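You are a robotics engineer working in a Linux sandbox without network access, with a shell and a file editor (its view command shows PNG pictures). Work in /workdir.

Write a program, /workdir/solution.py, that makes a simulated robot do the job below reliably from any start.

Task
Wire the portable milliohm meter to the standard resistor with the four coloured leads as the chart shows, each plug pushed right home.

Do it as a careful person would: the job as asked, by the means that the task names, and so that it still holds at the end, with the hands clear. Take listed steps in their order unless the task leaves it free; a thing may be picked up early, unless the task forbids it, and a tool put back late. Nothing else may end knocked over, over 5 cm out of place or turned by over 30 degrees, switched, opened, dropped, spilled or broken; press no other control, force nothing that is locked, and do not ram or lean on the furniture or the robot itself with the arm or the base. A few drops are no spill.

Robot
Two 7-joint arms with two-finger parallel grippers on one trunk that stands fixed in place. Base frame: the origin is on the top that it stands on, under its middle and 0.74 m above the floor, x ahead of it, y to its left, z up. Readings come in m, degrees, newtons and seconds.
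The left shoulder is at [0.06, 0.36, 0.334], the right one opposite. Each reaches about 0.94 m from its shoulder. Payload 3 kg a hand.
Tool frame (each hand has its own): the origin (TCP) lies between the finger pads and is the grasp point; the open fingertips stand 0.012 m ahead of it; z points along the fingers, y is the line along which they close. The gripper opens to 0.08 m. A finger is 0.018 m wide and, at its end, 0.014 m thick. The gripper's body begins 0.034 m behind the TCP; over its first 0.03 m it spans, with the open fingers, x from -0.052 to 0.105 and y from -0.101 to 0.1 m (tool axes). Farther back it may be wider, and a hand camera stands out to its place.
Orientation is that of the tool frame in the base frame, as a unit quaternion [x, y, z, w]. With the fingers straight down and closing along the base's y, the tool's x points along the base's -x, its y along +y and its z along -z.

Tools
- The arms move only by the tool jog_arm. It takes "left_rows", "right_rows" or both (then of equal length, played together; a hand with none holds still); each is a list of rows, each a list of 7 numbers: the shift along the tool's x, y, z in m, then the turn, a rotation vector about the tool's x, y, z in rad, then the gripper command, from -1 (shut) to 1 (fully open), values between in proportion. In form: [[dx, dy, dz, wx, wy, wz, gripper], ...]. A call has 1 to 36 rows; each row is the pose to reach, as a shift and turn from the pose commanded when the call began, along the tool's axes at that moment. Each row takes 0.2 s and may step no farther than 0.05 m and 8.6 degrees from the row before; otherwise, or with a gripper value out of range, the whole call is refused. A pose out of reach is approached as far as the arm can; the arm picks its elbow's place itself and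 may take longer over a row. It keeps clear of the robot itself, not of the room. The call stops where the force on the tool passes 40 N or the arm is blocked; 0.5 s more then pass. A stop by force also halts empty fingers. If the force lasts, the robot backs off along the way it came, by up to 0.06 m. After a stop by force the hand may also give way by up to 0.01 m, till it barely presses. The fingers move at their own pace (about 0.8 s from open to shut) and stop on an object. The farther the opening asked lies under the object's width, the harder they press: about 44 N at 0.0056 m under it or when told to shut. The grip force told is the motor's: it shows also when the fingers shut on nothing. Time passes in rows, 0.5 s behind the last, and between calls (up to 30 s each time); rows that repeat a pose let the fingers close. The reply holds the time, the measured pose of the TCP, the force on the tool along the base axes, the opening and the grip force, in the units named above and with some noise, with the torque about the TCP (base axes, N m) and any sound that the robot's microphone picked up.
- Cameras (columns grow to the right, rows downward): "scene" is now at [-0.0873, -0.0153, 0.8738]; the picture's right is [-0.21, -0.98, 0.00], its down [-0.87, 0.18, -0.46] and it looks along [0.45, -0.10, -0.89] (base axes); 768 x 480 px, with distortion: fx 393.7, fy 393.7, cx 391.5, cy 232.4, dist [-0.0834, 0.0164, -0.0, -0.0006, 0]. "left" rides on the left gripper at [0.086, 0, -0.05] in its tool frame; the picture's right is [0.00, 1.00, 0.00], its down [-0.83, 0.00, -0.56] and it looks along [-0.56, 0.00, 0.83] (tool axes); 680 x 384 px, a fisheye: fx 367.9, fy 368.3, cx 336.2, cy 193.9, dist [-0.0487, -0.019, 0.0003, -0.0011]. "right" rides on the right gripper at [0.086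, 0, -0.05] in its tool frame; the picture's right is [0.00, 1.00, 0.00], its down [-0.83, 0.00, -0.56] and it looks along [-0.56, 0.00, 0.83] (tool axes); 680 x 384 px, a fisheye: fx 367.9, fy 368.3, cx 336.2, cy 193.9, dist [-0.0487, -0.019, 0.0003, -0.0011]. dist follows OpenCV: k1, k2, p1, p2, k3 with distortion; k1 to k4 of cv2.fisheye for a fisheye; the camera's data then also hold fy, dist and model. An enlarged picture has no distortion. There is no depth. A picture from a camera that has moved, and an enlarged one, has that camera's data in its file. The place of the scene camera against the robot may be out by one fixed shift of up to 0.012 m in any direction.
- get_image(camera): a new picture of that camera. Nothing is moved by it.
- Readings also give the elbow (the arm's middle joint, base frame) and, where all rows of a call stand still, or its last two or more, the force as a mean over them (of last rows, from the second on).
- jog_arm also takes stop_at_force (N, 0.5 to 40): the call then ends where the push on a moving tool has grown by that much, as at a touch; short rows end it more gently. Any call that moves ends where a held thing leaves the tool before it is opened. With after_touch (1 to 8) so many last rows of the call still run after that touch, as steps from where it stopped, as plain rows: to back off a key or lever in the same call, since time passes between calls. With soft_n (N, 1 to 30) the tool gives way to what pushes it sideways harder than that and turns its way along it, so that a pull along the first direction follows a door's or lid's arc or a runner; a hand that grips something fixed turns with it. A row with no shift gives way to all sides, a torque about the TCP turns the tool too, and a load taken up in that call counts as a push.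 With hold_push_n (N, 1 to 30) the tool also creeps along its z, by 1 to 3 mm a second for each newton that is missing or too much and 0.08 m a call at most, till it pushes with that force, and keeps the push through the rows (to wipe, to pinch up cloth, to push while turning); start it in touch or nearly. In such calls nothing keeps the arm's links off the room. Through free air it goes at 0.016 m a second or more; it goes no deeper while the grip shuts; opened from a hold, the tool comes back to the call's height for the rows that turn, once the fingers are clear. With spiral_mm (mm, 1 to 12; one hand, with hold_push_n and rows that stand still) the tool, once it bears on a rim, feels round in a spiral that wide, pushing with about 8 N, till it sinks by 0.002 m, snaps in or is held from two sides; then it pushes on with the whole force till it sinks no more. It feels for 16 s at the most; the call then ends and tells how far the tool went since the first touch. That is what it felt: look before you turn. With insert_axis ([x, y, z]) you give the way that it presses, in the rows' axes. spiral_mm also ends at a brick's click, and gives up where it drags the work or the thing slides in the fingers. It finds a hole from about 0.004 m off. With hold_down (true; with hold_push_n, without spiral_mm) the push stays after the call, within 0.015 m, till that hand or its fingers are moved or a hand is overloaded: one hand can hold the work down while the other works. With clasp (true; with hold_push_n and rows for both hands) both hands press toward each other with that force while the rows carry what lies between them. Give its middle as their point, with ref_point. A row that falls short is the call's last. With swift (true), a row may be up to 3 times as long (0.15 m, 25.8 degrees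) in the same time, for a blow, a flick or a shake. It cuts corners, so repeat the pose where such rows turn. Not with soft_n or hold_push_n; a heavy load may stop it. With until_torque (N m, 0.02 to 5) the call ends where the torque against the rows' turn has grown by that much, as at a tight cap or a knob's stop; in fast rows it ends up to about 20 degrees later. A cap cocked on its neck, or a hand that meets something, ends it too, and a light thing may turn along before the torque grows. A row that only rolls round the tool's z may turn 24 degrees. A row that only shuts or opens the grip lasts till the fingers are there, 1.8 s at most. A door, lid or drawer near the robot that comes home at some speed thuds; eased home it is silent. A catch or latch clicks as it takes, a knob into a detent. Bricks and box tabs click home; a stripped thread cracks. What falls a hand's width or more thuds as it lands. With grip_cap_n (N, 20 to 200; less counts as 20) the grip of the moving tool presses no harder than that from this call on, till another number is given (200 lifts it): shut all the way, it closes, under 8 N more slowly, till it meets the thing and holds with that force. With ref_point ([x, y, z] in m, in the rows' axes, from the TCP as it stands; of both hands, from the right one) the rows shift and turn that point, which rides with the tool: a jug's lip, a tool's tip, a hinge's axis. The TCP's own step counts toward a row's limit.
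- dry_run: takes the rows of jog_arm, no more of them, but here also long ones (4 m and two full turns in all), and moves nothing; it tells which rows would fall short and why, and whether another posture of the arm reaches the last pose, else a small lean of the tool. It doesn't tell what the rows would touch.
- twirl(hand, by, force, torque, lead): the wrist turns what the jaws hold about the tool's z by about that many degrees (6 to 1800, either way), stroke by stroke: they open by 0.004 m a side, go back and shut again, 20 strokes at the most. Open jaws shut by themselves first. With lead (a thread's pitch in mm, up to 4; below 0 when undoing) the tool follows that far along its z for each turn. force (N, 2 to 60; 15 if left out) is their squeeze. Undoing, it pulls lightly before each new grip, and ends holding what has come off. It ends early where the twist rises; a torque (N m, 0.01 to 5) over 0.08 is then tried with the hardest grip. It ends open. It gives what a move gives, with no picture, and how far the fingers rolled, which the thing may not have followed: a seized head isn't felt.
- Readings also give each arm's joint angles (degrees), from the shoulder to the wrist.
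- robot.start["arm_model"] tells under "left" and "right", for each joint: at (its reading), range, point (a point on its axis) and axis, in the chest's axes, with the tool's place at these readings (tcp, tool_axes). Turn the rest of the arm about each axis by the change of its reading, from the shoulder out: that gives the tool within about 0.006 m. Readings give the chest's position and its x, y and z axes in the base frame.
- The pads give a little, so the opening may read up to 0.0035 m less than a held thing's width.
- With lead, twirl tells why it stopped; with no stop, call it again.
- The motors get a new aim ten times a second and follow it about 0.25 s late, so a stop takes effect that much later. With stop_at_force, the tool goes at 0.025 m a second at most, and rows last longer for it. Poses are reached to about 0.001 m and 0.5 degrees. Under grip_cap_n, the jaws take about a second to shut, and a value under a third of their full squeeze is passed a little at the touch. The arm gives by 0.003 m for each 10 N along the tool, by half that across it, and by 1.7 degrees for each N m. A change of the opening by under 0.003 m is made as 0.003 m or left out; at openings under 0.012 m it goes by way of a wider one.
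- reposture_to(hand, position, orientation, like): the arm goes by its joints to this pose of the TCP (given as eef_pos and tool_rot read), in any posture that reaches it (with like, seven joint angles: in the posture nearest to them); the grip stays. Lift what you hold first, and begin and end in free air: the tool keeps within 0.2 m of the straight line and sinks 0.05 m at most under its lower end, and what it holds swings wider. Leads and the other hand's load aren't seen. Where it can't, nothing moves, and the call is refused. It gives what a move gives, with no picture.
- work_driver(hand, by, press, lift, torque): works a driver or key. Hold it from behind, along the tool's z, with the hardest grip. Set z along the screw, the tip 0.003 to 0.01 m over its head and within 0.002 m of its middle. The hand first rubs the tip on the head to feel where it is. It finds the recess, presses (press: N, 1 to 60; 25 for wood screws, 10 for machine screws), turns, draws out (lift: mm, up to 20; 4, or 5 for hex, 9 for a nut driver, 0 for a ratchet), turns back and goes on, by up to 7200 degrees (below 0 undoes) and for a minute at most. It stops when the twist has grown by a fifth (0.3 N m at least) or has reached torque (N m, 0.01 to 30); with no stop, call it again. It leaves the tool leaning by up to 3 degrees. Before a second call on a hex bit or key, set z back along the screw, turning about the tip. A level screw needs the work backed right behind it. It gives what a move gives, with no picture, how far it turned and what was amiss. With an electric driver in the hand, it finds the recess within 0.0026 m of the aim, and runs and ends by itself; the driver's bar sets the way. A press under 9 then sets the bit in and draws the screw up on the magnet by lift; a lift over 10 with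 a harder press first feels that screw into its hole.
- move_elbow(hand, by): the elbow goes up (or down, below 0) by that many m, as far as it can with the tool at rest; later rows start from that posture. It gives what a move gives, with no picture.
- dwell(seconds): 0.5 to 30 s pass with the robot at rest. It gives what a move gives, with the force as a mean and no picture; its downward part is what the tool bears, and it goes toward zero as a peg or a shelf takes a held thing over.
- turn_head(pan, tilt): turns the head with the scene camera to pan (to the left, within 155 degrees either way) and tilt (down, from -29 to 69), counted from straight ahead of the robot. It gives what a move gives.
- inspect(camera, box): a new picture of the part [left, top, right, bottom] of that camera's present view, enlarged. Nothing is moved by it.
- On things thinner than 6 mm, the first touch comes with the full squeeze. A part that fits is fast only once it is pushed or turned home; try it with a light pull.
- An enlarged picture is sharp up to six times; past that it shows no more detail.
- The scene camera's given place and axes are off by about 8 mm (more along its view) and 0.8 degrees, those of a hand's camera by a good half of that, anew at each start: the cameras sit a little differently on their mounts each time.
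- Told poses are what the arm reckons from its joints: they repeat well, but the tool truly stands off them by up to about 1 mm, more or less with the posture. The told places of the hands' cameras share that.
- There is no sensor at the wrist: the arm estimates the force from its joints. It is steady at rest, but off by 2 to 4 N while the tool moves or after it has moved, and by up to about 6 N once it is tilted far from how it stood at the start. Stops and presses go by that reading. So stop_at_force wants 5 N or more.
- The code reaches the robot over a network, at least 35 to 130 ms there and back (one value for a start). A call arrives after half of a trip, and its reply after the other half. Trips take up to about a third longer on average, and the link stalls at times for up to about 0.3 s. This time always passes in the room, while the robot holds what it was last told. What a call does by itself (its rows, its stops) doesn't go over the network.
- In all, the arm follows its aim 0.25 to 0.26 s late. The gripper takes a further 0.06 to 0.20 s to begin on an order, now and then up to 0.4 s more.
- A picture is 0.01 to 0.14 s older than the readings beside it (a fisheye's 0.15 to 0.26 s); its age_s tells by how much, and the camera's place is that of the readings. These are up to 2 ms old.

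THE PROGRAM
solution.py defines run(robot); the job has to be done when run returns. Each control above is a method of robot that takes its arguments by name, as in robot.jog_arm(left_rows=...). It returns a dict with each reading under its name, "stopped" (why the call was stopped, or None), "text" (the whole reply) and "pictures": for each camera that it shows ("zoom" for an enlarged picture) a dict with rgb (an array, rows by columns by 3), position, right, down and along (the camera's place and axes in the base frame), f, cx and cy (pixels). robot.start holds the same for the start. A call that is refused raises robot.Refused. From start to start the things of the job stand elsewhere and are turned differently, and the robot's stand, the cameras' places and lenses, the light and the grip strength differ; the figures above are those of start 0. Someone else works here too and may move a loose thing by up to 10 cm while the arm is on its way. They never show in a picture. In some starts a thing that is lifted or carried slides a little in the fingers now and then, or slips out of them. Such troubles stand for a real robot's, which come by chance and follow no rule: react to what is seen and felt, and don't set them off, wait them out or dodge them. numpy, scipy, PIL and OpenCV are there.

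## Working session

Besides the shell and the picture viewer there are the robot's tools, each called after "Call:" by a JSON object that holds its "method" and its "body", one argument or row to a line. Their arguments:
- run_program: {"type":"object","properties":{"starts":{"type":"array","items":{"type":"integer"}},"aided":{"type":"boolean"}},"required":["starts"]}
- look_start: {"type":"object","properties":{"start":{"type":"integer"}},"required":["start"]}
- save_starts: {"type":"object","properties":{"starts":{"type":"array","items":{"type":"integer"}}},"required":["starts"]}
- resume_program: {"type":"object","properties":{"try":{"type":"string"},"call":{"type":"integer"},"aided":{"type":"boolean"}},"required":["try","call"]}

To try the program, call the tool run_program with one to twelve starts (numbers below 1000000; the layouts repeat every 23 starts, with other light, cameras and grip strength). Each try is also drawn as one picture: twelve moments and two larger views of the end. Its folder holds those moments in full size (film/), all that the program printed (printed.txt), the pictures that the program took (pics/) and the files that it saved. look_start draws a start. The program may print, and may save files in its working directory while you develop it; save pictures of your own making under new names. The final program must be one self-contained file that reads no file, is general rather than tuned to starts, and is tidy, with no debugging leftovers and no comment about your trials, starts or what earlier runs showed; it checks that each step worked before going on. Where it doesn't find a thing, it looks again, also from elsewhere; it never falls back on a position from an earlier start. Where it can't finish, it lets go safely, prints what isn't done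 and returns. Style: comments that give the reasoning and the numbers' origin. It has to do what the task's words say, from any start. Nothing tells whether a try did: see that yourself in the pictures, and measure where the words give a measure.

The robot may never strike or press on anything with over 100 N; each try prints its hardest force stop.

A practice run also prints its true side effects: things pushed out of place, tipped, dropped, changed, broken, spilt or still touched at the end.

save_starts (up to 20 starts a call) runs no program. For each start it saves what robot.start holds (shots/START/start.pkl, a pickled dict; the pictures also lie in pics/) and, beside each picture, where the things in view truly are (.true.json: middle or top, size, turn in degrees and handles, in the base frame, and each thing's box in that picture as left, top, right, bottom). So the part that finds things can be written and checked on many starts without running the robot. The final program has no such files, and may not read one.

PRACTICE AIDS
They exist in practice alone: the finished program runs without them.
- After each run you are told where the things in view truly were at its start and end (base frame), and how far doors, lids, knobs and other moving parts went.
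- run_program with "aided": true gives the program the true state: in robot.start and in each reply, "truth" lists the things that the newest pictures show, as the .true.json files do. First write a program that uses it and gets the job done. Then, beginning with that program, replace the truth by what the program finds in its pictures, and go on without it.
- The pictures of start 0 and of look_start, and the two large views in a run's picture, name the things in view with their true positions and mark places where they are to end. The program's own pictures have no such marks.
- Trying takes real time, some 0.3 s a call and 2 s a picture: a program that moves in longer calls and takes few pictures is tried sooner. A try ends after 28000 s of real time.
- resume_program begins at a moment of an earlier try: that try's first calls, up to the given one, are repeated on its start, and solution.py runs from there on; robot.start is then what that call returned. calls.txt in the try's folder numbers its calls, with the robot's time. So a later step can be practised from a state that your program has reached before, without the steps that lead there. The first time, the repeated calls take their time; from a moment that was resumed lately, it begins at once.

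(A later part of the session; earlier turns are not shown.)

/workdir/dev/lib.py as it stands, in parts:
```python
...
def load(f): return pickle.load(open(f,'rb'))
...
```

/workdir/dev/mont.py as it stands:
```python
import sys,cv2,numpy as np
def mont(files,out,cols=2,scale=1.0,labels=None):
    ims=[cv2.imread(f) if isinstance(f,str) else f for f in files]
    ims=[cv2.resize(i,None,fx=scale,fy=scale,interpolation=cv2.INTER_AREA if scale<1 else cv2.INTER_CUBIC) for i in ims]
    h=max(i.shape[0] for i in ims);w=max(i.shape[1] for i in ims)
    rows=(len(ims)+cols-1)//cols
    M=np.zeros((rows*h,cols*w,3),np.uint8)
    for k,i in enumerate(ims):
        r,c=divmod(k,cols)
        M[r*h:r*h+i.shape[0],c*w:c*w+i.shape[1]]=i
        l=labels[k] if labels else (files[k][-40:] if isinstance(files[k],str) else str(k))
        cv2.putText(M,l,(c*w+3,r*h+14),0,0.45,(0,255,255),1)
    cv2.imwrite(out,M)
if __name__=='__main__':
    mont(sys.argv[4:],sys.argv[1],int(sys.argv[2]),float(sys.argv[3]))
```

```bash
cd /workdir; sed -n 86,135p runs/036_start136/printed.txt | cut -c1-330; python3 dev/mont.py /tmp/m.png 2 1.0 runs/036_start136/film/00_0s.png runs/036_start136/film/02_98s.png runs/036_start136/film/03_202s.png $(ls runs/036_start136/x*scene*png | head -1)
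```

```text
#74 survey/dwel t=102.2 w=122 None
#75 survey/get_ t=102.2 w=123 x075_right_survey
      T [0.068, -0.629, 0.006] 22 90 | [0.084, -0.666, 0.006] 22 90
SURVEY -1 0.31 [('green', [0.074, -0.625, 0.006], 20, 0.83), ('green', [0.089, -0.663, 0.006], 20, 0.81), ('black', [0.202, -0.59, 0.006], -20, 0.81), ('black', [0.211, -0.549, 0.006], -10, 0.79)]
OPTION Plug 1.5 [ 0.089 -0.663  0.006] right 0.0 50.0 0.0
#76 approach/jog_ t=107.0 w=129 r 10  [0.1074, -0.7182, 0.2094] F [0.0, 1.3, -0.7] w 0.0297 q [-41, -14, -21, 157, -62, 66, -38] 
#77 approach/dry_ t=107.0 w=129 every row is in reach
#78 approach/jog_ t=114.2 w=136 r 9 {'stop_at_force': 15.0} [0.0998, -0.6593, 0.0558] F [0.9, 0.8, -0.3] w 0.0297 q [-40, 13, -21, 160, -74, 47, -11] 
#79 look_closely/dwel t=115.2 w=137 None
#80 look_closely/insp t=115.2 w=138 x080_right_look_closely
      T [0.068, -0.629, 0.006] 22 90 | [0.084, -0.666, 0.006] 22 90
#81 take/jog_ t=117.3 w=140 r 3  [0.1005, -0.6563, 0.0333] F [-0.2, 1.8, 0.4] w 0.0238 q [-40, 19, -21, 159, -77, 44, -7] 
#82 take/jog_ t=118.6 w=142 r 4 {'stop_at_force': 8.0} [0.1014, -0.6573, 0.016] F [0.6, 0.8, 0.8] w 0.0238 q [-42, 23, -18, 157, -78, 43, -4] 
#83 take/jog_ t=119.8 w=144 r 2  [0.1015, -0.6573, 0.0161] F [0.6, 1.0, 1.0] w 0.0113 q [-42, 23, -18, 157, -78, 43, -4] 
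===== green P2 right
#84 carry_first/jog_ t=123.7 w=161 r 16  [0.166, -0.7065, 0.5808] F [0.2, 1.0, -0.8] w 0.0113 q [-22, -43, -26, 116, -28, 99, -115] 
#85 carry_first/jog_ t=127.6 w=176 r 16  [0.2295, -0.7602, 0.5796] F [0.1, 1.0, -1.1] w 0.0113 q [20, -46, -50, 99, -36, 110, -204] 
#86 carry_first/move t=128.5 w=180 r 0  [0.2291, -0.7602, 0.5792] F [-0.5, -0.6, -1.8] w 0.0113 q [13, -41, -49, 100, -31, 107, -208] 
#87 carry_first/jog_ t=130.3 w=188 r 6  [0.2287, -0.76, 0.47] F [0.2, 0.3, 1.1] w 0.0113 q [19, -58, -53, 118, -44, 101, -198] 
#88 carry_first/get_ t=130.3 w=190 x088_scene_carry_first
      T [0.148, -0.768, 0.021] -18 33 | [0.233, -0.761, 0.449] 169 40
HANG [ 0.1723 -0.7242  0.006 ] 45 [  0.2291  -0.7601   0.58   170.       0.    ] 1.0
#89 carry_first/jog_ t=134.1 w=206 r 16  [0.2793, -0.3506, 0.2097] F [1.4, -0.1, -1.1] w 0.0113 q [48, -31, -52, 159, -12, 82, -155] ['heard: thud, thud']
#90 connect/jog_ t=135.1 w=211 r 2  [0.2478, -0.3527, 0.1647] F [0.9, 1.2, -0.5] w 0.0113 q [46, -30, -55, 166, -16, 74, -156] 
#91 connect/repo t=138.2 w=222 l 0  [0.417, 0.4046, 0.3336] F [0.7, 0.6, -0.4] w 0.0799 q [-8, -34, 0, 151, 0, 63, 65] 
#92 connect/repo t=142.0 w=239 l 0  [0.2423, -0.1077, 0.2701] F [4.0, 3.5, 0.9] w 0.0799 q [36, 1, 16, 155, 132, 81, 17] 
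#93 connect/jog_ t=142.9 w=242 l 2  [0.275, -0.1454, 0.21] F [3.4, 4.0, 1.0] w 0.0799 q [36, 18, 15, 144, 130, 82, 11] 
#94 enter/jog_ t=143.7 w=245 r 1  [0.2481, -0.3515, 0.1647] F [0.4, 1.1, -0.9] w 0.0113 q [47, -29, -55, 166, -15, 74, -156] 
#95 take_aim/dwel t=144.7 w=248 None
#96 take_aim/insp t=144.7 w=250 x096_right_take_aim
      T [0.18, -0.619, 0.006] -94 90 | [0.238, -0.35, 0.146] 170 1
#97 take_aim/dwel t=145.9 w=255 None
#98 take_aim/insp t=145.9 w=257 x098_left_take_aim
      T [0.18, -0.619, 0.006] -94 90 | [0.238, -0.35, 0.146] 170 1
#99 take_aim/insp t=145.9 w=260 x099_left_take_aim
      T [0.18, -0.619, 0.006] -94 90 | [0.238, -0.35, 0.146] 170 1
SEEN 40 s51 [-1.5 15.3] own [array([-0. ,  0.2])] acr 2 
#100 enter/jog_ t=147.8 w=268 r 5  [0.2488, -0.3489, 0.1144] F [-0.7, 0.9, -0.4] w 0.0113 q [58, -14, -61, 166, -12, 62, -168] 
#101 sideways_error/dwel t=148.9 w=273 None
#102 sideways_error/insp t=148.9 w=275 x102_right_sideways_error
      T [0.18, -0.619, 0.006] -93 90 | [0.239, -0.349, 0.095] 179 1
SIDE 0.2 0.6 0.77 True
#103 enter/jog_ t=149.7 w=279 r 1  [0.2493, -0.3502, 0.1125] F [-0.8, 1.3, -0.9] w 0.0113 q [58, -13, -61, 166, -12, 62, -168] 
#104 enter/jog_ t=151.7 w=289 r 7 {'stop_at_force': 6.0} [0.249, -0.3496, 0.1038] F [-0.3, 0.8, 4.3] w 0.0113 q [60, -10, -62, 166, -9, 59, -170] 
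LEFT [-0.3 -0.1 10. ]
#105 push_home/jog_ t=153.4 w=298 r 8 {'stop_at_force': 9.0} [0.2488, -0.3497, 0.0968] F [0.5, 1.0, -4.2] w 0.0113 q [62, -8, -63, 167, -7, 57, -172] ["stopped in row 6 (right hand): the force on the tool changed by as much as was asked; the commanded pose now lies on the row's line, as far along as t"]
#106 press/jog_ t=155.1 w=307 r 6 {'hold_push_n': 30.0} [0.2501, -0.3498, 0.0934] F [-5.8, 0.5, 29.5] w 0.0113 q [64, -5, -64, 166, -3, 57, -175] ['heard: snap']
#107 press/jog_ t=155.9 w=310 r 1  [0.2497, -0.3499, 0.0935] F [1.3, 1.0, 0.5] w 0.0113 q [63, -6, -64, 166, -5, 56, -174] 
#108 let_go/jog_ t=157.0 w=315 r 2  [0.2496, -0.3498, 0.0936] F [0.8, 1.2, -0.4] w 0.0224 q [62, -6, -63, 166, -6, 56, -174] 
#109 let_go/jog_ t=157.8 w=318 r 1  [0.275, -0.3495, 0.1244] F [-0.6, 0.6, -0.9] w 0.0224 q [59, -12, -61, 162, -10, 64, -169] 
```

View /tmp/m.png

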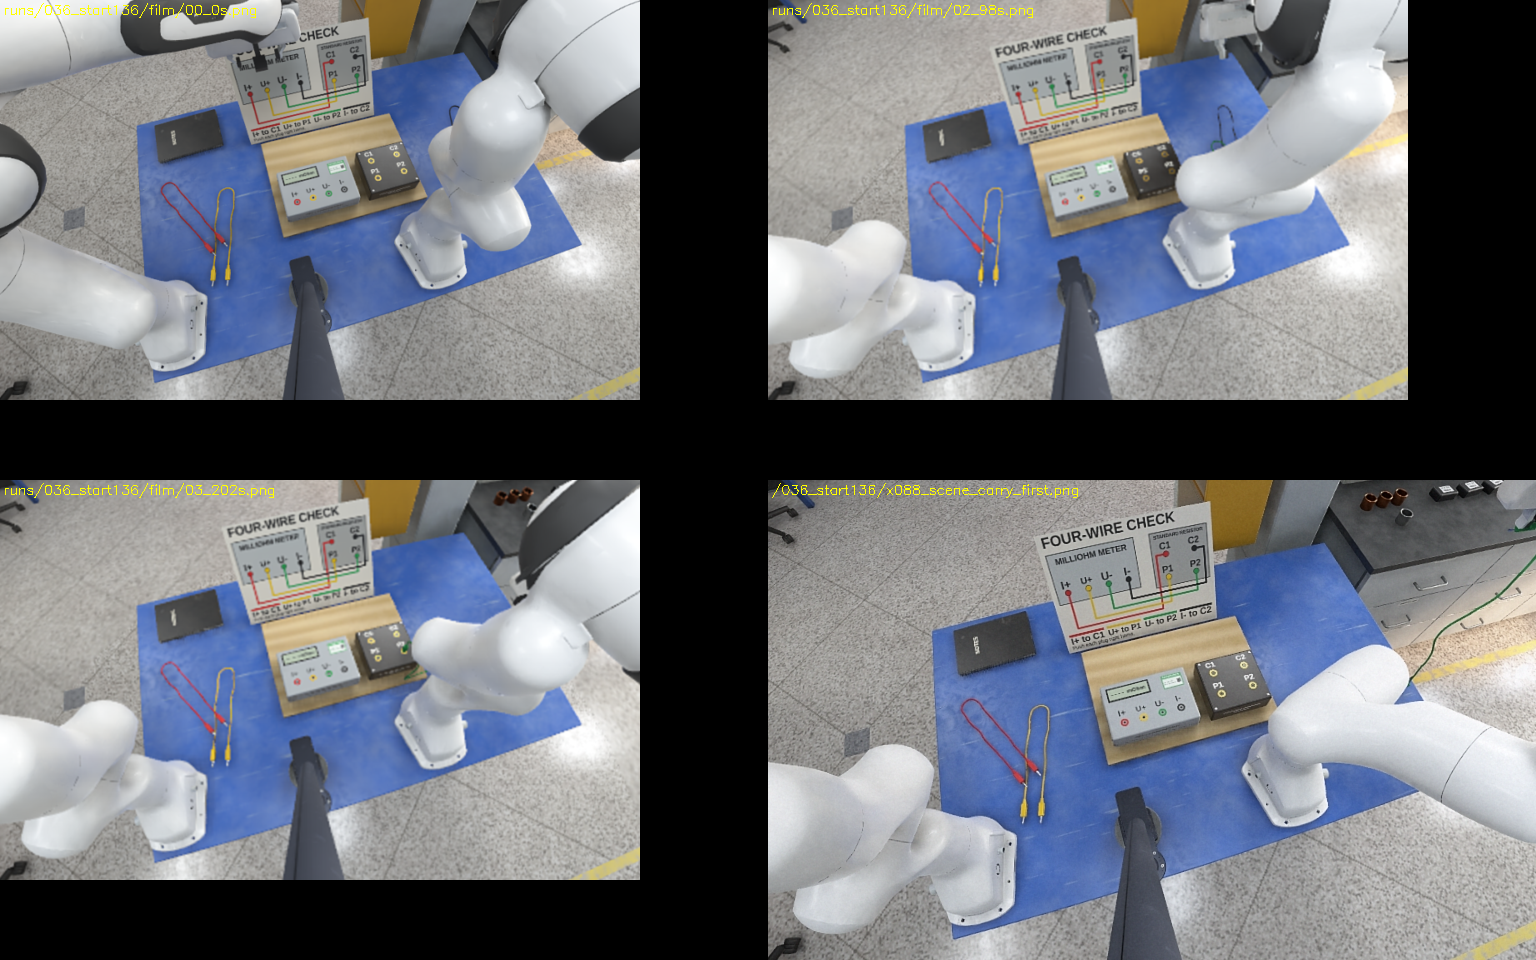

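```bash
cd /workdir; cat dev/lib.py | head -40; cd dev; cat > t40.py <<'E'
from lib import *
import sys,pickle,glob
for f in ['../runs/036_start136/x075_right_survey.pkl','../runs/036_start136/x088_scene_carry_first.pkl']:
    d=pickle.load(open(f,'rb'))
    print(type(d), d.keys() if isinstance(d,dict) else len(d))
    tr = d['truth'] if isinstance(d,dict) else d[-1]
    for t in tr:
        print(t['name'], np.round(t['centre'],3), t.get('corners') and np.round(t['corners'],3).tolist(), t.get('size'))
E
python3 t40.py; python3 mont.py /tmp/m.png 2 1.2 ../runs/036_start136/x069_right_survey.png ../runs/036_start136/x075_right_survey.png
```

```text
import glob,pickle,time,sys,os
for f in sorted(glob.glob('/workdir/src/[0-9]*.py')): exec(compile(open(f).read(),f,'exec'))
np.set_printoptions(precision=4,suppress=True,linewidth=200)
def load(f): return pickle.load(open(f,'rb'))
from mont import mont
def true_plugs(truth):
    out=[]
    for t in truth:
        if 'banana' in t['name']:
            a=heading(t['yaw']-90.0); out.append((t['name'].split()[0],np.array(t['centre'])-0.008*a,a,t))
    return out
def loadx(f):
    f=f[:-4]; d=load(f+'.pkl'); d['pic']['rgb']=cv2.imread(f+'.png')[:,:,::-1].copy(); d['view']=View(d['pic'],d['mount']); return d
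def tplugs(truth, colour=None):
    out = []
    for t in truth or []:
        if 'banana' in t['name'] and (colour is None or t['name'].startswith(colour)):
            tl = np.radians(t['tilt']); a = heading(t['yaw'] - 90.0) * np.sin(tl) - UP * np.cos(tl)
            p = Plug(t['name'].split()[0], np.array(t['centre']) - 0.008 * a, level_axes(a), 1.0); p.t = t; out.append(p)
    return out
<class 'dict'> dict_keys(['pic', 'truth', 'state', 'mount', 'mounts', 'bench'])
yellow test lead [0.251 0.188 0.003] [[0.358, 0.181, 0.002], [0.136, 0.234, 0.006], [0.127, 0.195, 0.006], [0.352, 0.145, 0.002]] None
yellow banana plug [0.106 0.241 0.006] None [0.012, 0.012, 0.046]
yellow banana plug [0.097 0.202 0.006] None [0.012, 0.012, 0.046]
red test lead [0.328 0.291 0.003] [[0.432, 0.331, 0.002], [0.413, 0.359, 0.002], [0.211, 0.25, 0.006], [0.229, 0.214, 0.006]] None
red banana plug [0.184 0.234 0.007] None [0.012, 0.012, 0.046]
red banana plug [0.202 0.199 0.006] None [0.012, 0.012, 0.046]
black test lead [ 0.346 -0.614  0.003] [[0.454, -0.637, 0.002], [0.235, -0.555, 0.006], [0.225, -0.597, 0.007], [0.444, -0.663, 0.002]] None
black banana plug [ 0.204 -0.547  0.006] None [0.012, 0.012, 0.046]
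black banana plug [ 0.195 -0.588  0.006] None [0.012, 0.012, 0.046]
green test lead [ 0.219 -0.59   0.003] [[0.327, -0.562, 0.006], [0.314, -0.538, 0.003], [0.097, -0.617, 0.006], [0.113, -0.654, 0.006]] None
green banana plug [ 0.068 -0.629  0.006] None [0.012, 0.012, 0.046]
green banana plug [ 0.084 -0.666  0.006] None [0.012, 0.012, 0.046]
<class 'dict'> dict_keys(['pic', 'truth', 'state', 'mount', 'mounts', 'bench'])
yellow test lead [0.251 0.188 0.003] [[0.358, 0.181, 0.002], [0.136, 0.234, 0.006], [0.127, 0.195, 0.006], [0.352, 0.145, 0.002]] None
yellow banana plug [0.106 0.241 0.006] None [0.012, 0.012, 0.046]
yellow banana plug [0.097 0.202 0.006] None [0.012, 0.012, 0.046]
red test lead [0.328 0.291 0.003] [[0.432, 0.331, 0.002], [0.413, 0.359, 0.002], [0.211, 0.25, 0.006], [0.229, 0.214, 0.006]] None
red banana plug [0.184 0.234 0.007] None [0.012, 0.012, 0.046]
red banana plug [0.202 0.199 0.006] None [0.012, 0.012, 0.046]
black test lead [ 0.202 -0.829 -0.193] [[0.241, -0.799, -0.43], [0.159, -0.774, 0.008], [0.178, -0.837, -0.03], [0.199, -0.863, -0.192]] None
black banana plug [ 0.155 -0.743  0.008] None [0.012, 0.012, 0.046]
black banana plug [ 0.247 -0.795 -0.46 ] None [0.012, 0.012, 0.046]
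green test lead [ 0.156 -0.717  0.276] [[0.214, -0.757, 0.472], [0.157, -0.674, 0.279], [0.14, -0.708, 0.158], [0.143, -0.752, 0.047]] None
green banana plug [ 0.148 -0.768  0.021] None [0.012, 0.012, 0.046]
green banana plug [ 0.233 -0.761  0.449] None [0.012, 0.012, 0.046]
```

View /tmp/m.png

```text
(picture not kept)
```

```bash
cd /workdir; f=""; for s in 76 88 99 19; do f="$f $(ls runs/036_start$s/x*scene_carry_second.png | sort -V | head -3)"; done; echo $f; python3 -c "
import cv2,sys
print(cv2.imread('$(echo $f | cut -d' ' -f1)').shape)"; python3 dev/mont.py /tmp/m.png 6 0.42 $f
```

```text
runs/036_start76/x378_scene_carry_second.png runs/036_start76/x384_scene_carry_second.png runs/036_start76/x429_scene_carry_second.png runs/036_start88/x511_scene_carry_second.png runs/036_start88/x517_scene_carry_second.png runs/036_start88/x562_scene_carry_second.png runs/036_start99/x400_scene_carry_second.png runs/036_start99/x406_scene_carry_second.png runs/036_start99/x451_scene_carry_second.png runs/036_start19/x427_scene_carry_second.png runs/036_start19/x433_scene_carry_second.png runs/036_start19/x479_scene_carry_second.png
(480, 768, 3)
```

View /tmp/m.png

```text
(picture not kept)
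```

```bash
cd /workdir; cat src/10_geometry.py src/20_sockets.py
```

```text
import itertools

import cv2
import numpy as np
from scipy.optimize import least_squares
from scipy.spatial.transform import Rotation

UP = np.array([0.0, 0.0, 1.0])

# The chart: lead colour -> (socket of the meter, socket of the resistor).
CHART = {"red": ("I+", "C1"), "yellow": ("U+", "P1"), "green": ("U-", "P2"), "black": ("I-", "C2")}

# Sizes of the parts (m), measured in enlarged pictures. A panel's frame has its origin in the
# panel's middle, x toward the top of its lettering and y to the reader's left.
PANEL_HEIGHT = 0.068
BOARD_HEIGHT = 0.012
PANEL_HALF = {"meter": (0.070, 0.105), "resistor": (0.070, 0.075)}
SOCKETS = {
    "I+": ("meter", "red", (-0.035, 0.0675)),
    "U+": ("meter", "yellow", (-0.035, 0.0225)),
    "U-": ("meter", "green", (-0.035, -0.0225)),
    "I-": ("meter", "black", (-0.035, -0.0675)),
    "C1": ("resistor", "brass", (0.030, 0.040)),
    "P1": ("resistor", "brass", (-0.028, 0.040)),
    "C2": ("resistor", "brass", (0.030, -0.040)),
    "P2": ("resistor", "brass", (-0.028, -0.040)),
}
COLLAR_RADIUS = 0.0093
COLLAR_HEIGHT = PANEL_HEIGHT + 0.0004


# ---------------------------------------------------------------------------- geometry

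def unit(vector):
    vector = np.asarray(vector, float)
    return vector / np.linalg.norm(vector, axis=-1, keepdims=True)


def heading(yaw):
    """The level unit vector of a direction given in degrees from x toward y."""
    yaw = np.radians(yaw)
    return np.stack([np.cos(yaw), np.sin(yaw), np.zeros_like(yaw)], -1)


def yaw_of(vector):
    return float(np.degrees(np.arctan2(vector[1], vector[0])))


def wrap(angle, middle=0.0):
    return (angle - middle + 180.0) % 360.0 - 180.0 + middle


def turn2d(yaw):
    cos, sin, _ = heading(yaw)
    return np.array([[cos, -sin], [sin, cos]])


def on_panel(pose, local, height=COLLAR_HEIGHT):
    """Base-frame points of panel-frame points, for a panel at pose (x, y, yaw)."""
    flat = np.asarray(local) @ turn2d(pose[2]).T + pose[:2]
    return np.concatenate([flat, np.full(flat.shape[:-1] + (1,), height)], -1)


def ramp(value, low, high):
    return np.clip((value - low) / (high - low), 0.0, 1.0)


def level_grid(middle, half, step, height, yaw=0.0):
    """A raster of points on a level plane: rows run along its x, columns along its y."""
    along_x, along_y = (np.arange(-round(h / step), round(h / step) + 1) * step for h in half)
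    local = np.stack(np.meshgrid(along_x, along_y, indexing="ij"), -1)
    return on_panel(np.array([middle[0], middle[1], yaw]), local, height).astype(np.float32)


class View:
    """A picture with its camera. mount is that camera's error (shift, turn) in its own axes."""

    def __init__(self, picture, mount=np.zeros(6)):
        self.picture, self.mount = picture, mount
        self.rgb = np.asarray(picture["rgb"], np.float32)
        told = np.column_stack([picture["right"], picture["down"], picture["along"]])
        self.origin = np.asarray(picture["position"]) + told @ mount[:3]
        self.axes = told @ Rotation.from_rotvec(mount[3:]).as_matrix()
        self.focal = np.array([picture["f"], picture.get("fy", picture["f"])])
        self.centre = np.array([picture["cx"], picture["cy"]])
        self.size = np.array(self.rgb.shape[1::-1])
        self.colours = {}

    def project(self, points):
        local = (np.asarray(points) - self.origin) @ self.axes
        flat = local[..., :2] / np.maximum(local[..., 2:], 1e-4)
        model, dist = self.picture.get("model"), self.picture.get("dist")
        if dist is not None:
            radius = np.maximum(np.hypot(flat[..., :1], flat[..., 1:]), 1e-9)
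            if model == "fisheye":
                angle = np.arctan(radius)
                flat = flat * (angle / radius * np.polyval([*dist[::-1], 1.0], angle * angle))
            else:
                # The tangential terms come to less than a pixel.
                flat = flat * np.polyval([dist[4], dist[1], dist[0], 1.0], radius * radius)
        return flat * self.focal + self.centre

    def shows(self, points, margin=2):
        pixels = self.project(points)
        return np.all((pixels > margin) & (pixels < self.size - 1 - margin), -1)

    def sample(self, points, image=None):
        """The picture's (or image's) values at base-frame points; 0 outside the picture."""
        image = self.rgb if image is None else image
        pixels = np.clip(self.project(points), -9, 9999).astype(np.float32)
        values = cv2.remap(image, pixels.reshape(len(pixels), -1, 2), None, cv2.INTER_LINEAR)
        return values.reshape(pixels.shape[:-1] + image.shape[2:])


# ---------------------------------------------------------------------------- sockets

SPOKES = heading(np.arange(0.0, 360.0, 7.5))


def peak_offset(profiles):
    """Sub-sample place of each row's maximum, by a parabola through its three top values."""
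    rows = np.arange(len(profiles))
    top = np.clip(profiles.argmax(1), 1, profiles.shape[1] - 2)
    before, at, after = (profiles[rows, top + k] for k in (-1, 0, 1))
    return top + np.clip(0.5 * (before - after) / np.minimum(before - 2 * at + after, -1e-9), -1, 1)


def fit_collar(view, guess):
    """Fits a circle to a collar's outer edge. Gives its middle and the share of the edge seen."""
    step = 0.0002
    radii = COLLAR_RADIUS + np.arange(-12, 13) * step
    middle = np.array([guess[0], guess[1], COLLAR_HEIGHT])
    for _ in range(2):
        colours = view.sample(middle + SPOKES[:, None] * radii[:, None])
        contrast = unit(np.median(colours[:, -1] - colours[:, 0], 0) + 1e-6)
        edge = (peak_offset(np.gradient(colours @ contrast, axis=1)) - 12) * step
        terms = np.column_stack([SPOKES[:, :2], np.ones(len(SPOKES))])
        weight = np.ones(len(SPOKES))
        for _ in range(6):
            fit = np.linalg.lstsq(terms * weight[:, None], edge * weight, rcond=None)[0]
            miss = np.abs(edge - terms @ fit)
            weight = 1.0 / (1.0 + (miss / 0.0004) ** 2)
        middle[:2] += fit[:2]
    return middle, float(np.mean(miss < 0.0005)) * (abs(fit[2]) < 0.001)


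def collar_kind(ring, panel):
    """Names a collar from its colour against that of the panel round it."""
    red, green, blue = ring / (panel + 1.0)
    if red + green > 2.7 or (red > 1.25 * blue and green > 1.1 * blue and blue > 0.85):
        return "brass"
    if red > 1.3 * green:
        return "red"
    if green > 1.15 * red:
        return "green"
    return "yellow" if green > 1.15 * blue else "black"


def find_collars(view, middle, half):
    """All free socket collars within a level window, as (middle, kind)."""
    step = 0.001
    grid = level_grid(middle, half, step, COLLAR_HEIGHT)
    plan = view.sample(grid)
    radius = np.hypot(*np.mgrid[-14:15, -14:15]) * step
    zones = []
    # A collar is an even ring from 5 to 9.3 mm, on an even panel, round a middle of another colour.
    for inner, outer in ((0.0, 0.004), (0.006, 0.0083), (0.0108, 0.0128)):
        kernel = ((radius >= inner) & (radius <= outer)).astype(np.float32)
        kernel /= kernel.sum()
        mean = cv2.filter2D(plan, -1, kernel)
        zones.append((mean, (cv2.filter2D(plan * plan, -1, kernel) - mean * mean).sum(2)))
    (core, _), (ring, ring_spread), (panel, panel_spread) = zones
    contrast = np.minimum(((ring - panel) ** 2).sum(2), 6.0 * ((ring - core) ** 2).sum(2))
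    score = contrast / (ring_spread + panel_spread + 100.0)
    collars = []
    for row, col in np.argwhere((score > 1.2) & (score == cv2.dilate(score, np.ones((15, 15))))):
        place, seen = fit_collar(view, grid[row, col])
        if seen > 0.7:
            collars.append((place, collar_kind(ring[row, col], panel[row, col])))
    return collars


def covered_spots(view, place):
    """Where a plug or a cord shows on and round the collar near place, from its middle. A bare collar is
    of one colour all round, and so is the panel next to it; shadows come to 0.18, black on brass to 0.36."""
    rings = np.multiply.outer(np.add.outer((0.007, 0.0115), (-0.0006, 0.0, 0.0006)), SPOKES)
    middles = level_grid(place, (0.003, 0.003), 0.0006, COLLAR_HEIGHT).reshape(-1, 3)
    colours = np.log(view.sample(middles[:, None, None, None] + rings).mean(2) + 15.0)
    change = colours - np.median(colours, 2, keepdims=True)
    shade = change.mean(3, keepdims=True)
    oddness = np.hypot(np.linalg.norm(change - shade, axis=3), 0.5 * shade[..., 0])
    best = np.minimum(oddness, 0.25).sum((1, 2)).argmin()
    spots = rings[:, 1][oddness[best] > 0.25]
    # A cord is three spots wide.
    return spots if len(spots) >= 3 else spots[:0]


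def is_bare(view, place):
    return not len(covered_spots(view, place))


def panel_poses(collars, names, yaw=0.0):
    """All poses of a panel that put these of its sockets on collars. A single one leaves the yaw as given."""
    layout = np.array([SOCKETS[name][2] for name in names])
    poses = []
    for (first, _), (last, _) in itertools.product(collars, repeat=2):
        if len(names) > 1:
            yaw = wrap(yaw_of(last - first) - yaw_of(layout[-1] - layout[0]))
        pose = np.array([*((first + last)[:2] - turn2d(yaw) @ (layout[0] + layout[-1])) / 2, yaw])
        nearest = [min(collars, key=lambda collar: np.linalg.norm(collar[0] - place))
                   for place in on_panel(pose, layout)]
        misses = np.linalg.norm([place for place, _ in nearest] - on_panel(pose, layout), axis=1)
        # Glare may bleach the colour of one collar in four.
        alike = np.mean([kind == SOCKETS[name][1] for (_, kind), name in zip(nearest, names)])
        if misses.max() < 0.005 and alike >= 0.75:
            poses.append(pose)
    return poses


def find_panel(view, collars, panel):
    """The pose of a panel all of whose four sockets are among the collars, or None."""
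    names = [name for name in SOCKETS if SOCKETS[name][0] == panel]

    def lettering(pose):
        # The resistor's sockets fit both ways round; each label stands 20 mm above its socket.
        labels = on_panel(pose, np.add([SOCKETS[name][2] for name in names], (0.020, 0.0)))
        return sum(view.sample(level_grid(label, (0.007, 0.010), 0.001, PANEL_HEIGHT, pose[2])).std()
                   for label in labels)

    return max(panel_poses(collars, names), key=lettering, default=None)


def calibrate(sightings, panels):
    """Solves for a hand camera's mounting error and the panels' poses from (picture, socket, pixel).

    The sockets stand still while the hand turns over them, so what seems to move is that error.
    """
    def unpack(values):
        return values[:6], dict(zip(panels, values[6:].reshape(-1, 3)))

    def misses(values):
        mount, poses = unpack(values)
        # Priors from the stated mounting errors (about 5 mm, more along the view, and half a
        # degree); a sighting is good to 0.5 mm, as the arm's own reckoning is.
        out = [mount[:3] / (0.0035, 0.0035, 0.006), mount[3:] / 0.006]
        for picture, names, pixels in sightings:
            view = View({**picture, "rgb": np.zeros((1, 1, 3))}, mount)
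            places = np.array([on_panel(poses[SOCKETS[n][0]], SOCKETS[n][2]) for n in names])
            metres = np.linalg.norm(places - view.origin, axis=1, keepdims=True) / view.focal
            out.append(((view.project(places) - pixels) * metres / 0.0005).ravel())
        return np.concatenate(out)

    start = np.concatenate([np.zeros(6), *panels.values()])
    return unpack(least_squares(misses, start, loss="soft_l1", f_scale=2.0, x_scale="jac").x)
```

```bash
cd /workdir; cat src/30_plugs.py
```

```text
# ---------------------------------------------------------------------------- plugs

# A plug (m): a square body with rounded edges, the pin ahead of it, a boot and the cord behind.
BODY_HALF_LENGTH = 0.015
BODY_HALF_WIDTH = 0.006
BODY_ROUNDING = 0.002
PIN_LENGTH = 0.016
PIN_RADIUS = 0.002
PIN_REACH = BODY_HALF_LENGTH + PIN_LENGTH
# The boot's two rims: their radii, and their heights over the collar with the plug right home.
BOOT_RADII = (0.0031, 0.0046)
BOOT_HEIGHTS = (0.0406, 0.030)
# Openings as they read on a plug held by its flats and on a cord; the pads give 1 to 2 mm.
NARROWEST_FLAT, WIDEST_FLAT = 0.0098, 0.0125
THINNEST_CORD, THICKEST_CORD = 0.001, 0.005
# Where its outline is checked, from the body's middle: along the boot, the body and the pin.
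STATIONS = np.concatenate([np.linspace(-0.024, -0.018, 4), np.linspace(-0.012, 0.012, 11),
                           np.linspace(0.019, 0.029, 8)])


def likeness(rgb, colour):
    """From 0 to 1, how much pixels look like a lead of that colour, or like the blue bench.

    Each ramp lies between the lead's own values and those of its nearest look-alike: yellow for
    red, the wooden board for yellow, the shaded bench for green and black.
    """
    red, green, blue = np.moveaxis(rgb, -1, 0)
    top = np.maximum(np.maximum(red, green), blue) + 3.0
    if colour == "red":
        return ramp((red - np.maximum(green, blue)) / top, 0.25, 0.45)
    if colour == "yellow":
        return ramp((np.minimum(red, green) - blue) / top, 0.30, 0.43)
    if colour == "green":
        return ramp((green - np.maximum(red, blue)) / top, 0.10, 0.26)
    bluish = (blue - red) / top
    if colour == "blue":
        return ramp(bluish, 0.30, 0.40)
    # How blue the bench comes out depends on the camera: 0.5 to 0.6.
    bench = np.median(np.append(bluish[bluish > 0.4], 0.5))
    tint = (np.maximum(red, green) - np.minimum(np.minimum(red, green), blue)) / top
    return ramp(bench - bluish, 0.08, 0.24) * ramp(tint, 0.42, 0.26) * ramp(top, 140.0, 105.0) * (top > 3.0)


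def colour_map(view, colour):
    if colour not in view.colours:
        view.colours[colour] = likeness(cv2.GaussianBlur(view.rgb, (0, 0), 0.6), colour).astype(np.float32)
    return view.colours[colour]


class Plug:
    """A plug's pose: the middle of its body, and axes (toward the pin, sideways, upward)."""

    def __init__(self, colour, middle, axes, score=0.0):
        self.colour, self.middle, self.axes, self.score = colour, np.asarray(middle, float), axes, score
        self.axis = axes[:, 0]
        self.tip = self.middle + PIN_REACH * self.axis

    def out_of(self, origin, axes):
        """This plug, given in a frame with that origin and those axes, in the frame round it."""
        return Plug(self.colour, origin + axes @ self.middle, axes @ self.axes, self.score)

    def into(self, origin, axes):
        return self.out_of(-origin @ axes, axes.T)

    def on_edge(self):
        """This plug rolled onto an edge, as a twisted cord may hold it."""
        roll = Rotation.from_euler("x", 45.0, degrees=True).as_matrix()
        return Plug(self.colour, self.middle, self.axes @ roll, self.score)


class Cord(Plug):
    """A straight piece of cord, given as a plug that would lie in its place."""


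def level_axes(axis):
    """Axes with the first along axis and the second level."""
    side = unit(np.cross(UP, axis) + [0.0, 1e-9, 0.0])
    return np.column_stack([axis, side, np.cross(axis, side)])


def stencil(along, across):
    return np.array(list(itertools.product(along, across))) / 1000.0


# Where a plug's colour has to be, and where not, in mm along and across it from the body's middle.
BODY_MARKS = stencil((-13, -9, -4, 0, 4, 9, 13), (-4, 0, 4))
BOOT_MARKS = stencil((-18, -20, -22, -25, -28), (0,))
FLANK_MARKS = stencil((-12, -6, 0, 6, 12), (-11, -8.5, 8.5, 11))
NECK_MARKS = stencil((-20, -24), (-9, -6, 6, 9))
FRONT_MARKS = stencil((19, 22, 26), (-4, 0, 4))
CORD_MARKS = stencil(range(-15, 16, 3), (0,))


def shares(view, colour, middles, axes, *stencils):
    """For each stencil, laid on these middles and directions: how much of it shows that colour."""
    frames = np.stack([axes, unit(np.cross(axes, middles - view.origin))], 1)
    return [view.sample(middles[:, None] + marks @ frames, colour_map(view, colour)).mean(1) for marks in stencils]


def plug_score(view, colour, middles, axes):
    """From 0 to 1, how well plugs with these middles and directions match the picture."""
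    body, boot, flank, neck, front = shares(view, colour, middles, axes,
                                            BODY_MARKS, BOOT_MARKS, FLANK_MARKS, NECK_MARKS, FRONT_MARKS)
    score = body ** 2 * (0.3 + 0.7 * boot) * (1.0 - flank) * (1.0 - 0.6 * neck) * (1.0 - 0.7 * front)
    if colour == "black":
        # In dim light a pin passes for black as well, but it is still the brighter end.
        pin, boot = (view.sample(middles[:, None] + way * BOOT_MARKS[:, :1] * axes[:, None])[..., 0].mean(1)
                     for way in (-1, 1))
        score *= ramp(pin / (boot + 1.0), 0.5, 1.1)
    return score


def distinct(found):
    """The likely ones among finds, best first and each once. A cord across a plug halves its score."""
    plugs = []
    for plug in sorted(found, key=lambda plug: -plug.score):
        if plug.score > 0.3 and all(np.linalg.norm(plug.middle - other.middle) > 0.011 for other in plugs):
            plugs.append(plug)
    return plugs


def spot_plugs(view, colour, middle, half, height=BODY_HALF_WIDTH):
    """Plug-shaped blobs within a level window, best first, placed as if they lay at that height."""
    step = 0.0015
    grid = level_grid(middle, half, step, height)
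    mask = (view.sample(grid, colour_map(view, colour)) > 0.5).astype(np.uint8)
    depth = cv2.GaussianBlur(cv2.distanceTransform(mask, cv2.DIST_L2, 5), (0, 0), 1.0) * step
    # A cord is 2 mm deep, a plug's body 6 mm, and more where it lies nearer to the camera.
    cores = (depth > 0.0037) & (depth < 0.014) & (depth == cv2.dilate(depth, np.ones((11, 11))))
    seeds = []
    for seed in grid[cores].astype(float):
        if all(np.linalg.norm(seed - other) > 0.007 for other in seeds):
            seeds.append(seed)
    tries = np.array(list(itertools.product(np.arange(0, 360, 10), np.arange(-12, 13, 3) / 1000.0)))
    axes = heading(tries[:, 0])
    found = []
    for seed in seeds:
        middles = seed + axes * tries[:, 1:]
        scores = plug_score(view, colour, middles, axes)
        best = scores.argmax()
        found.append(Plug(colour, middles[best], level_axes(axes[best]), float(scores[best])))
    return distinct(found)


def outline(plug, view):
    """The sides of boot, body and pin, and the body's front, as that view shows them. Each entry is
    a point from the body's middle and its outward direction."""
    sight = unit(plug.middle - view.origin)
    across = unit(np.cross(plug.axis, sight))
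    ahead, toward = np.cross(sight, across), np.cross(plug.axis, across)
    inner = BODY_HALF_WIDTH - BODY_ROUNDING
    half_width = inner * np.abs(across @ plug.axes).sum() + BODY_ROUNDING
    widths = np.interp(STATIONS, (-0.025, -0.015, -0.014, 0.015, 0.016),
                       (*BOOT_RADII, half_width, half_width, PIN_RADIUS))
    sides = [(station * plug.axis + width * normal, normal)
             for normal in (across, -across) for station, width in zip(STATIONS, widths)]
    edge = ((BODY_HALF_LENGTH - BODY_ROUNDING) * plug.axis + inner * np.sign(ahead @ toward) * toward
            + BODY_ROUNDING * ahead)
    front = [(edge + offset * across, ahead) for offset in np.linspace(-0.0036, 0.0036, 7)]
    return np.array(sides), np.array(front)


def crispness(view, points, steps):
    """From 0 to 1, how sharp an edge lies between the points a step before and behind these."""
    change = np.linalg.norm(view.sample(points + steps) - view.sample(points - steps), axis=-1)
    return change / (change + 20.0)


def edge_contrast(view, colour, points, normals, bare=False):
    """Up to 1, how well an outline (the last axis but one) follows an edge. Half of it is for any
    crisp step, half for the lead's colour ending there. On bare metal that colour counts against
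    it, since a cord is just as thick as the pin; not so black, which the pin mirrors."""
    steps = normals[..., None, :] * np.linspace(0.00025, 0.0014, 4)[:, None]
    within, without = (view.sample(points[..., None, :] + way * steps, colour_map(view, colour)).mean(-1)
                       for way in (-1, 1))
    coloured = np.where(bare, -0.5 * within * (colour != "black"), within - without)
    return 0.5 * (coloured + crispness(view, points, steps[..., 0, :])).mean(-1)


def pin_shows(view, plug):
    """Whether both sides of the pin show in their places: true fits come to 0.5 and more, misfits to 0.44."""
    points, normals = outline(plug, view)[0].swapaxes(0, 1)
    sides = crispness(view, plug.middle + points, 0.0003 * normals).reshape(2, -1)
    return sides[:, STATIONS > BODY_HALF_LENGTH].mean(1).min() > 0.47


def fit_plug(view, plug, normal, reach, turn):
    """Slides (within reach) and turns (within turn, degrees) the plug in the plane square to
    normal until its outline fits the view. Its score is then the contrast of that outline."""
    across = np.cross(normal, plug.axis)
    on_pin = np.tile(STATIONS > BODY_HALF_LENGTH, 2)
    middle, axes = plug.middle, plug.axes
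    for span, angle in ((reach, turn), (reach / 5, turn / 5)):
        sides, front = outline(Plug(plug.colour, middle, axes), view)
        turns = Rotation.from_rotvec(np.radians(np.linspace(-angle, angle, 21))[:, None] * normal).as_matrix()
        shifts = np.linspace(-span, span, 21)[:, None] * across
        points, normals = np.einsum("tij,pkj->ktpi", turns, sides)
        contrast = edge_contrast(view, plug.colour, middle + shifts[:, None, None] + points, normals, on_pin)
        shift, turned = np.unravel_index(contrast.argmax(), contrast.shape)
        middle, axes = middle + shifts[shift], turns[turned] @ axes
        points, normals = np.einsum("ij,pkj->kpi", turns[turned], front)
        slides = np.linspace(-span, span, 41)[:, None] * axes[:, 0]
        ending = edge_contrast(view, plug.colour, middle + slides[:, None] + points, normals)
        if ending.max() > 0.25:
            middle = middle + slides[ending.argmax()]
    return Plug(plug.colour, middle, axes, float(contrast.max()))


def locate_plugs(views, colour, middle, half):
    """The plugs that two or more views agree on, best first. Where the lines of sight meet tells a
    plug's height, and rules out look-alikes on the floor or on the hand itself."""
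    plugs = []
    heights = np.arange(-0.004, PANEL_HEIGHT + 0.02, 0.002)[:, None]
    for view in views:
        for blob in spot_plugs(view, colour, middle, half):
            sight = blob.middle - view.origin
            middles = view.origin + sight * (heights - view.origin[2]) / sight[2]
            scores = np.sort([plug_score(other, colour, middles, np.broadcast_to(blob.axis, middles.shape))
                              for other in views], 0)
            total = scores.sum(0)
            weights = np.maximum(total - 0.9 * total.max(), 0.0) + 1e-9
            agreement = float(np.sqrt(scores[-2:, total.argmax()].prod()))
            plugs.append(Plug(colour, np.average(middles, 0, weights), blob.axes, agreement))
    return distinct(plugs)


def vivid(view):
    """The view with the colours of thin things raised: a cord three pixels wide takes on the bench's."""
    detail = view.rgb - cv2.medianBlur(view.rgb.astype(np.uint8), 11)
    rgb = np.clip(view.rgb + 0.6 * (detail - detail.mean(2, keepdims=True)), 1, 255)
    return View({**view.picture, "rgb": rgb}, view.mount)


def locate_cords(views, colour, middle, half):
    """Straight pieces of a cord, about 3 cm apart, that most of the views show lying on the bench top."""
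    views = [vivid(view) for view in views]
    grid = level_grid(middle, half, 0.0015, PIN_RADIUS)
    # Blurred by 3 mm, a cord comes to about 0.5 and a plug's body to nearly 1.
    seen = cv2.GaussianBlur(np.median([view.sample(grid, colour_map(view, colour)) for view in views], 0), (0, 0), 2.0)
    axes = heading(np.arange(0.0, 180.0, 6.0))
    cords = []
    for seed in grid[(seen > 0.2) & (seen < 0.85) & (seen == cv2.dilate(seen, np.ones((21, 21))))]:
        middles = np.broadcast_to(seed, axes.shape)
        # Bare bench on both sides leaves room for the fingers, and rules out the furniture's dark edges.
        line, bench = np.median([shares(view, colour, middles, axes, CORD_MARKS)
                                 + shares(view, "blue", middles, axes, FLANK_MARKS) for view in views], 0)
        scores = line - 4.0 * (1.0 - bench)
        cords.append(Cord(colour, (*seed[:2], BODY_HALF_WIDTH), level_axes(axes[scores.argmax()]), float(scores.max())))
    return distinct(cords)


def gap_under(view, colour, socket):
    """How far the plug in that socket stands off home, in a view from the side; None if none shows.

    It goes by the two rims of the boot, which stand clear of any cord on the panel."""
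    toward = unit((view.origin - socket) * (1, 1, 0))
    across = np.cross(UP, toward)
    body = socket + 0.018 * UP + BODY_MARKS @ np.array([UP, across])
    if view.sample(body, colour_map(view, colour)).mean() < 0.5:
        return None
    gaps = np.arange(-0.0015, 0.012, 0.0001)
    score = 1.0
    for height, radius in zip(BOOT_HEIGHTS, BOOT_RADII):
        rims = (socket + radius * toward + (height + gaps)[:, None, None] * UP
                + np.linspace(-0.9, 0.9, 15)[:, None] * radius * across)
        score = score * crispness(view, rims, 0.0002 * UP).mean(1)
    return float(gaps[score.argmax()])
```

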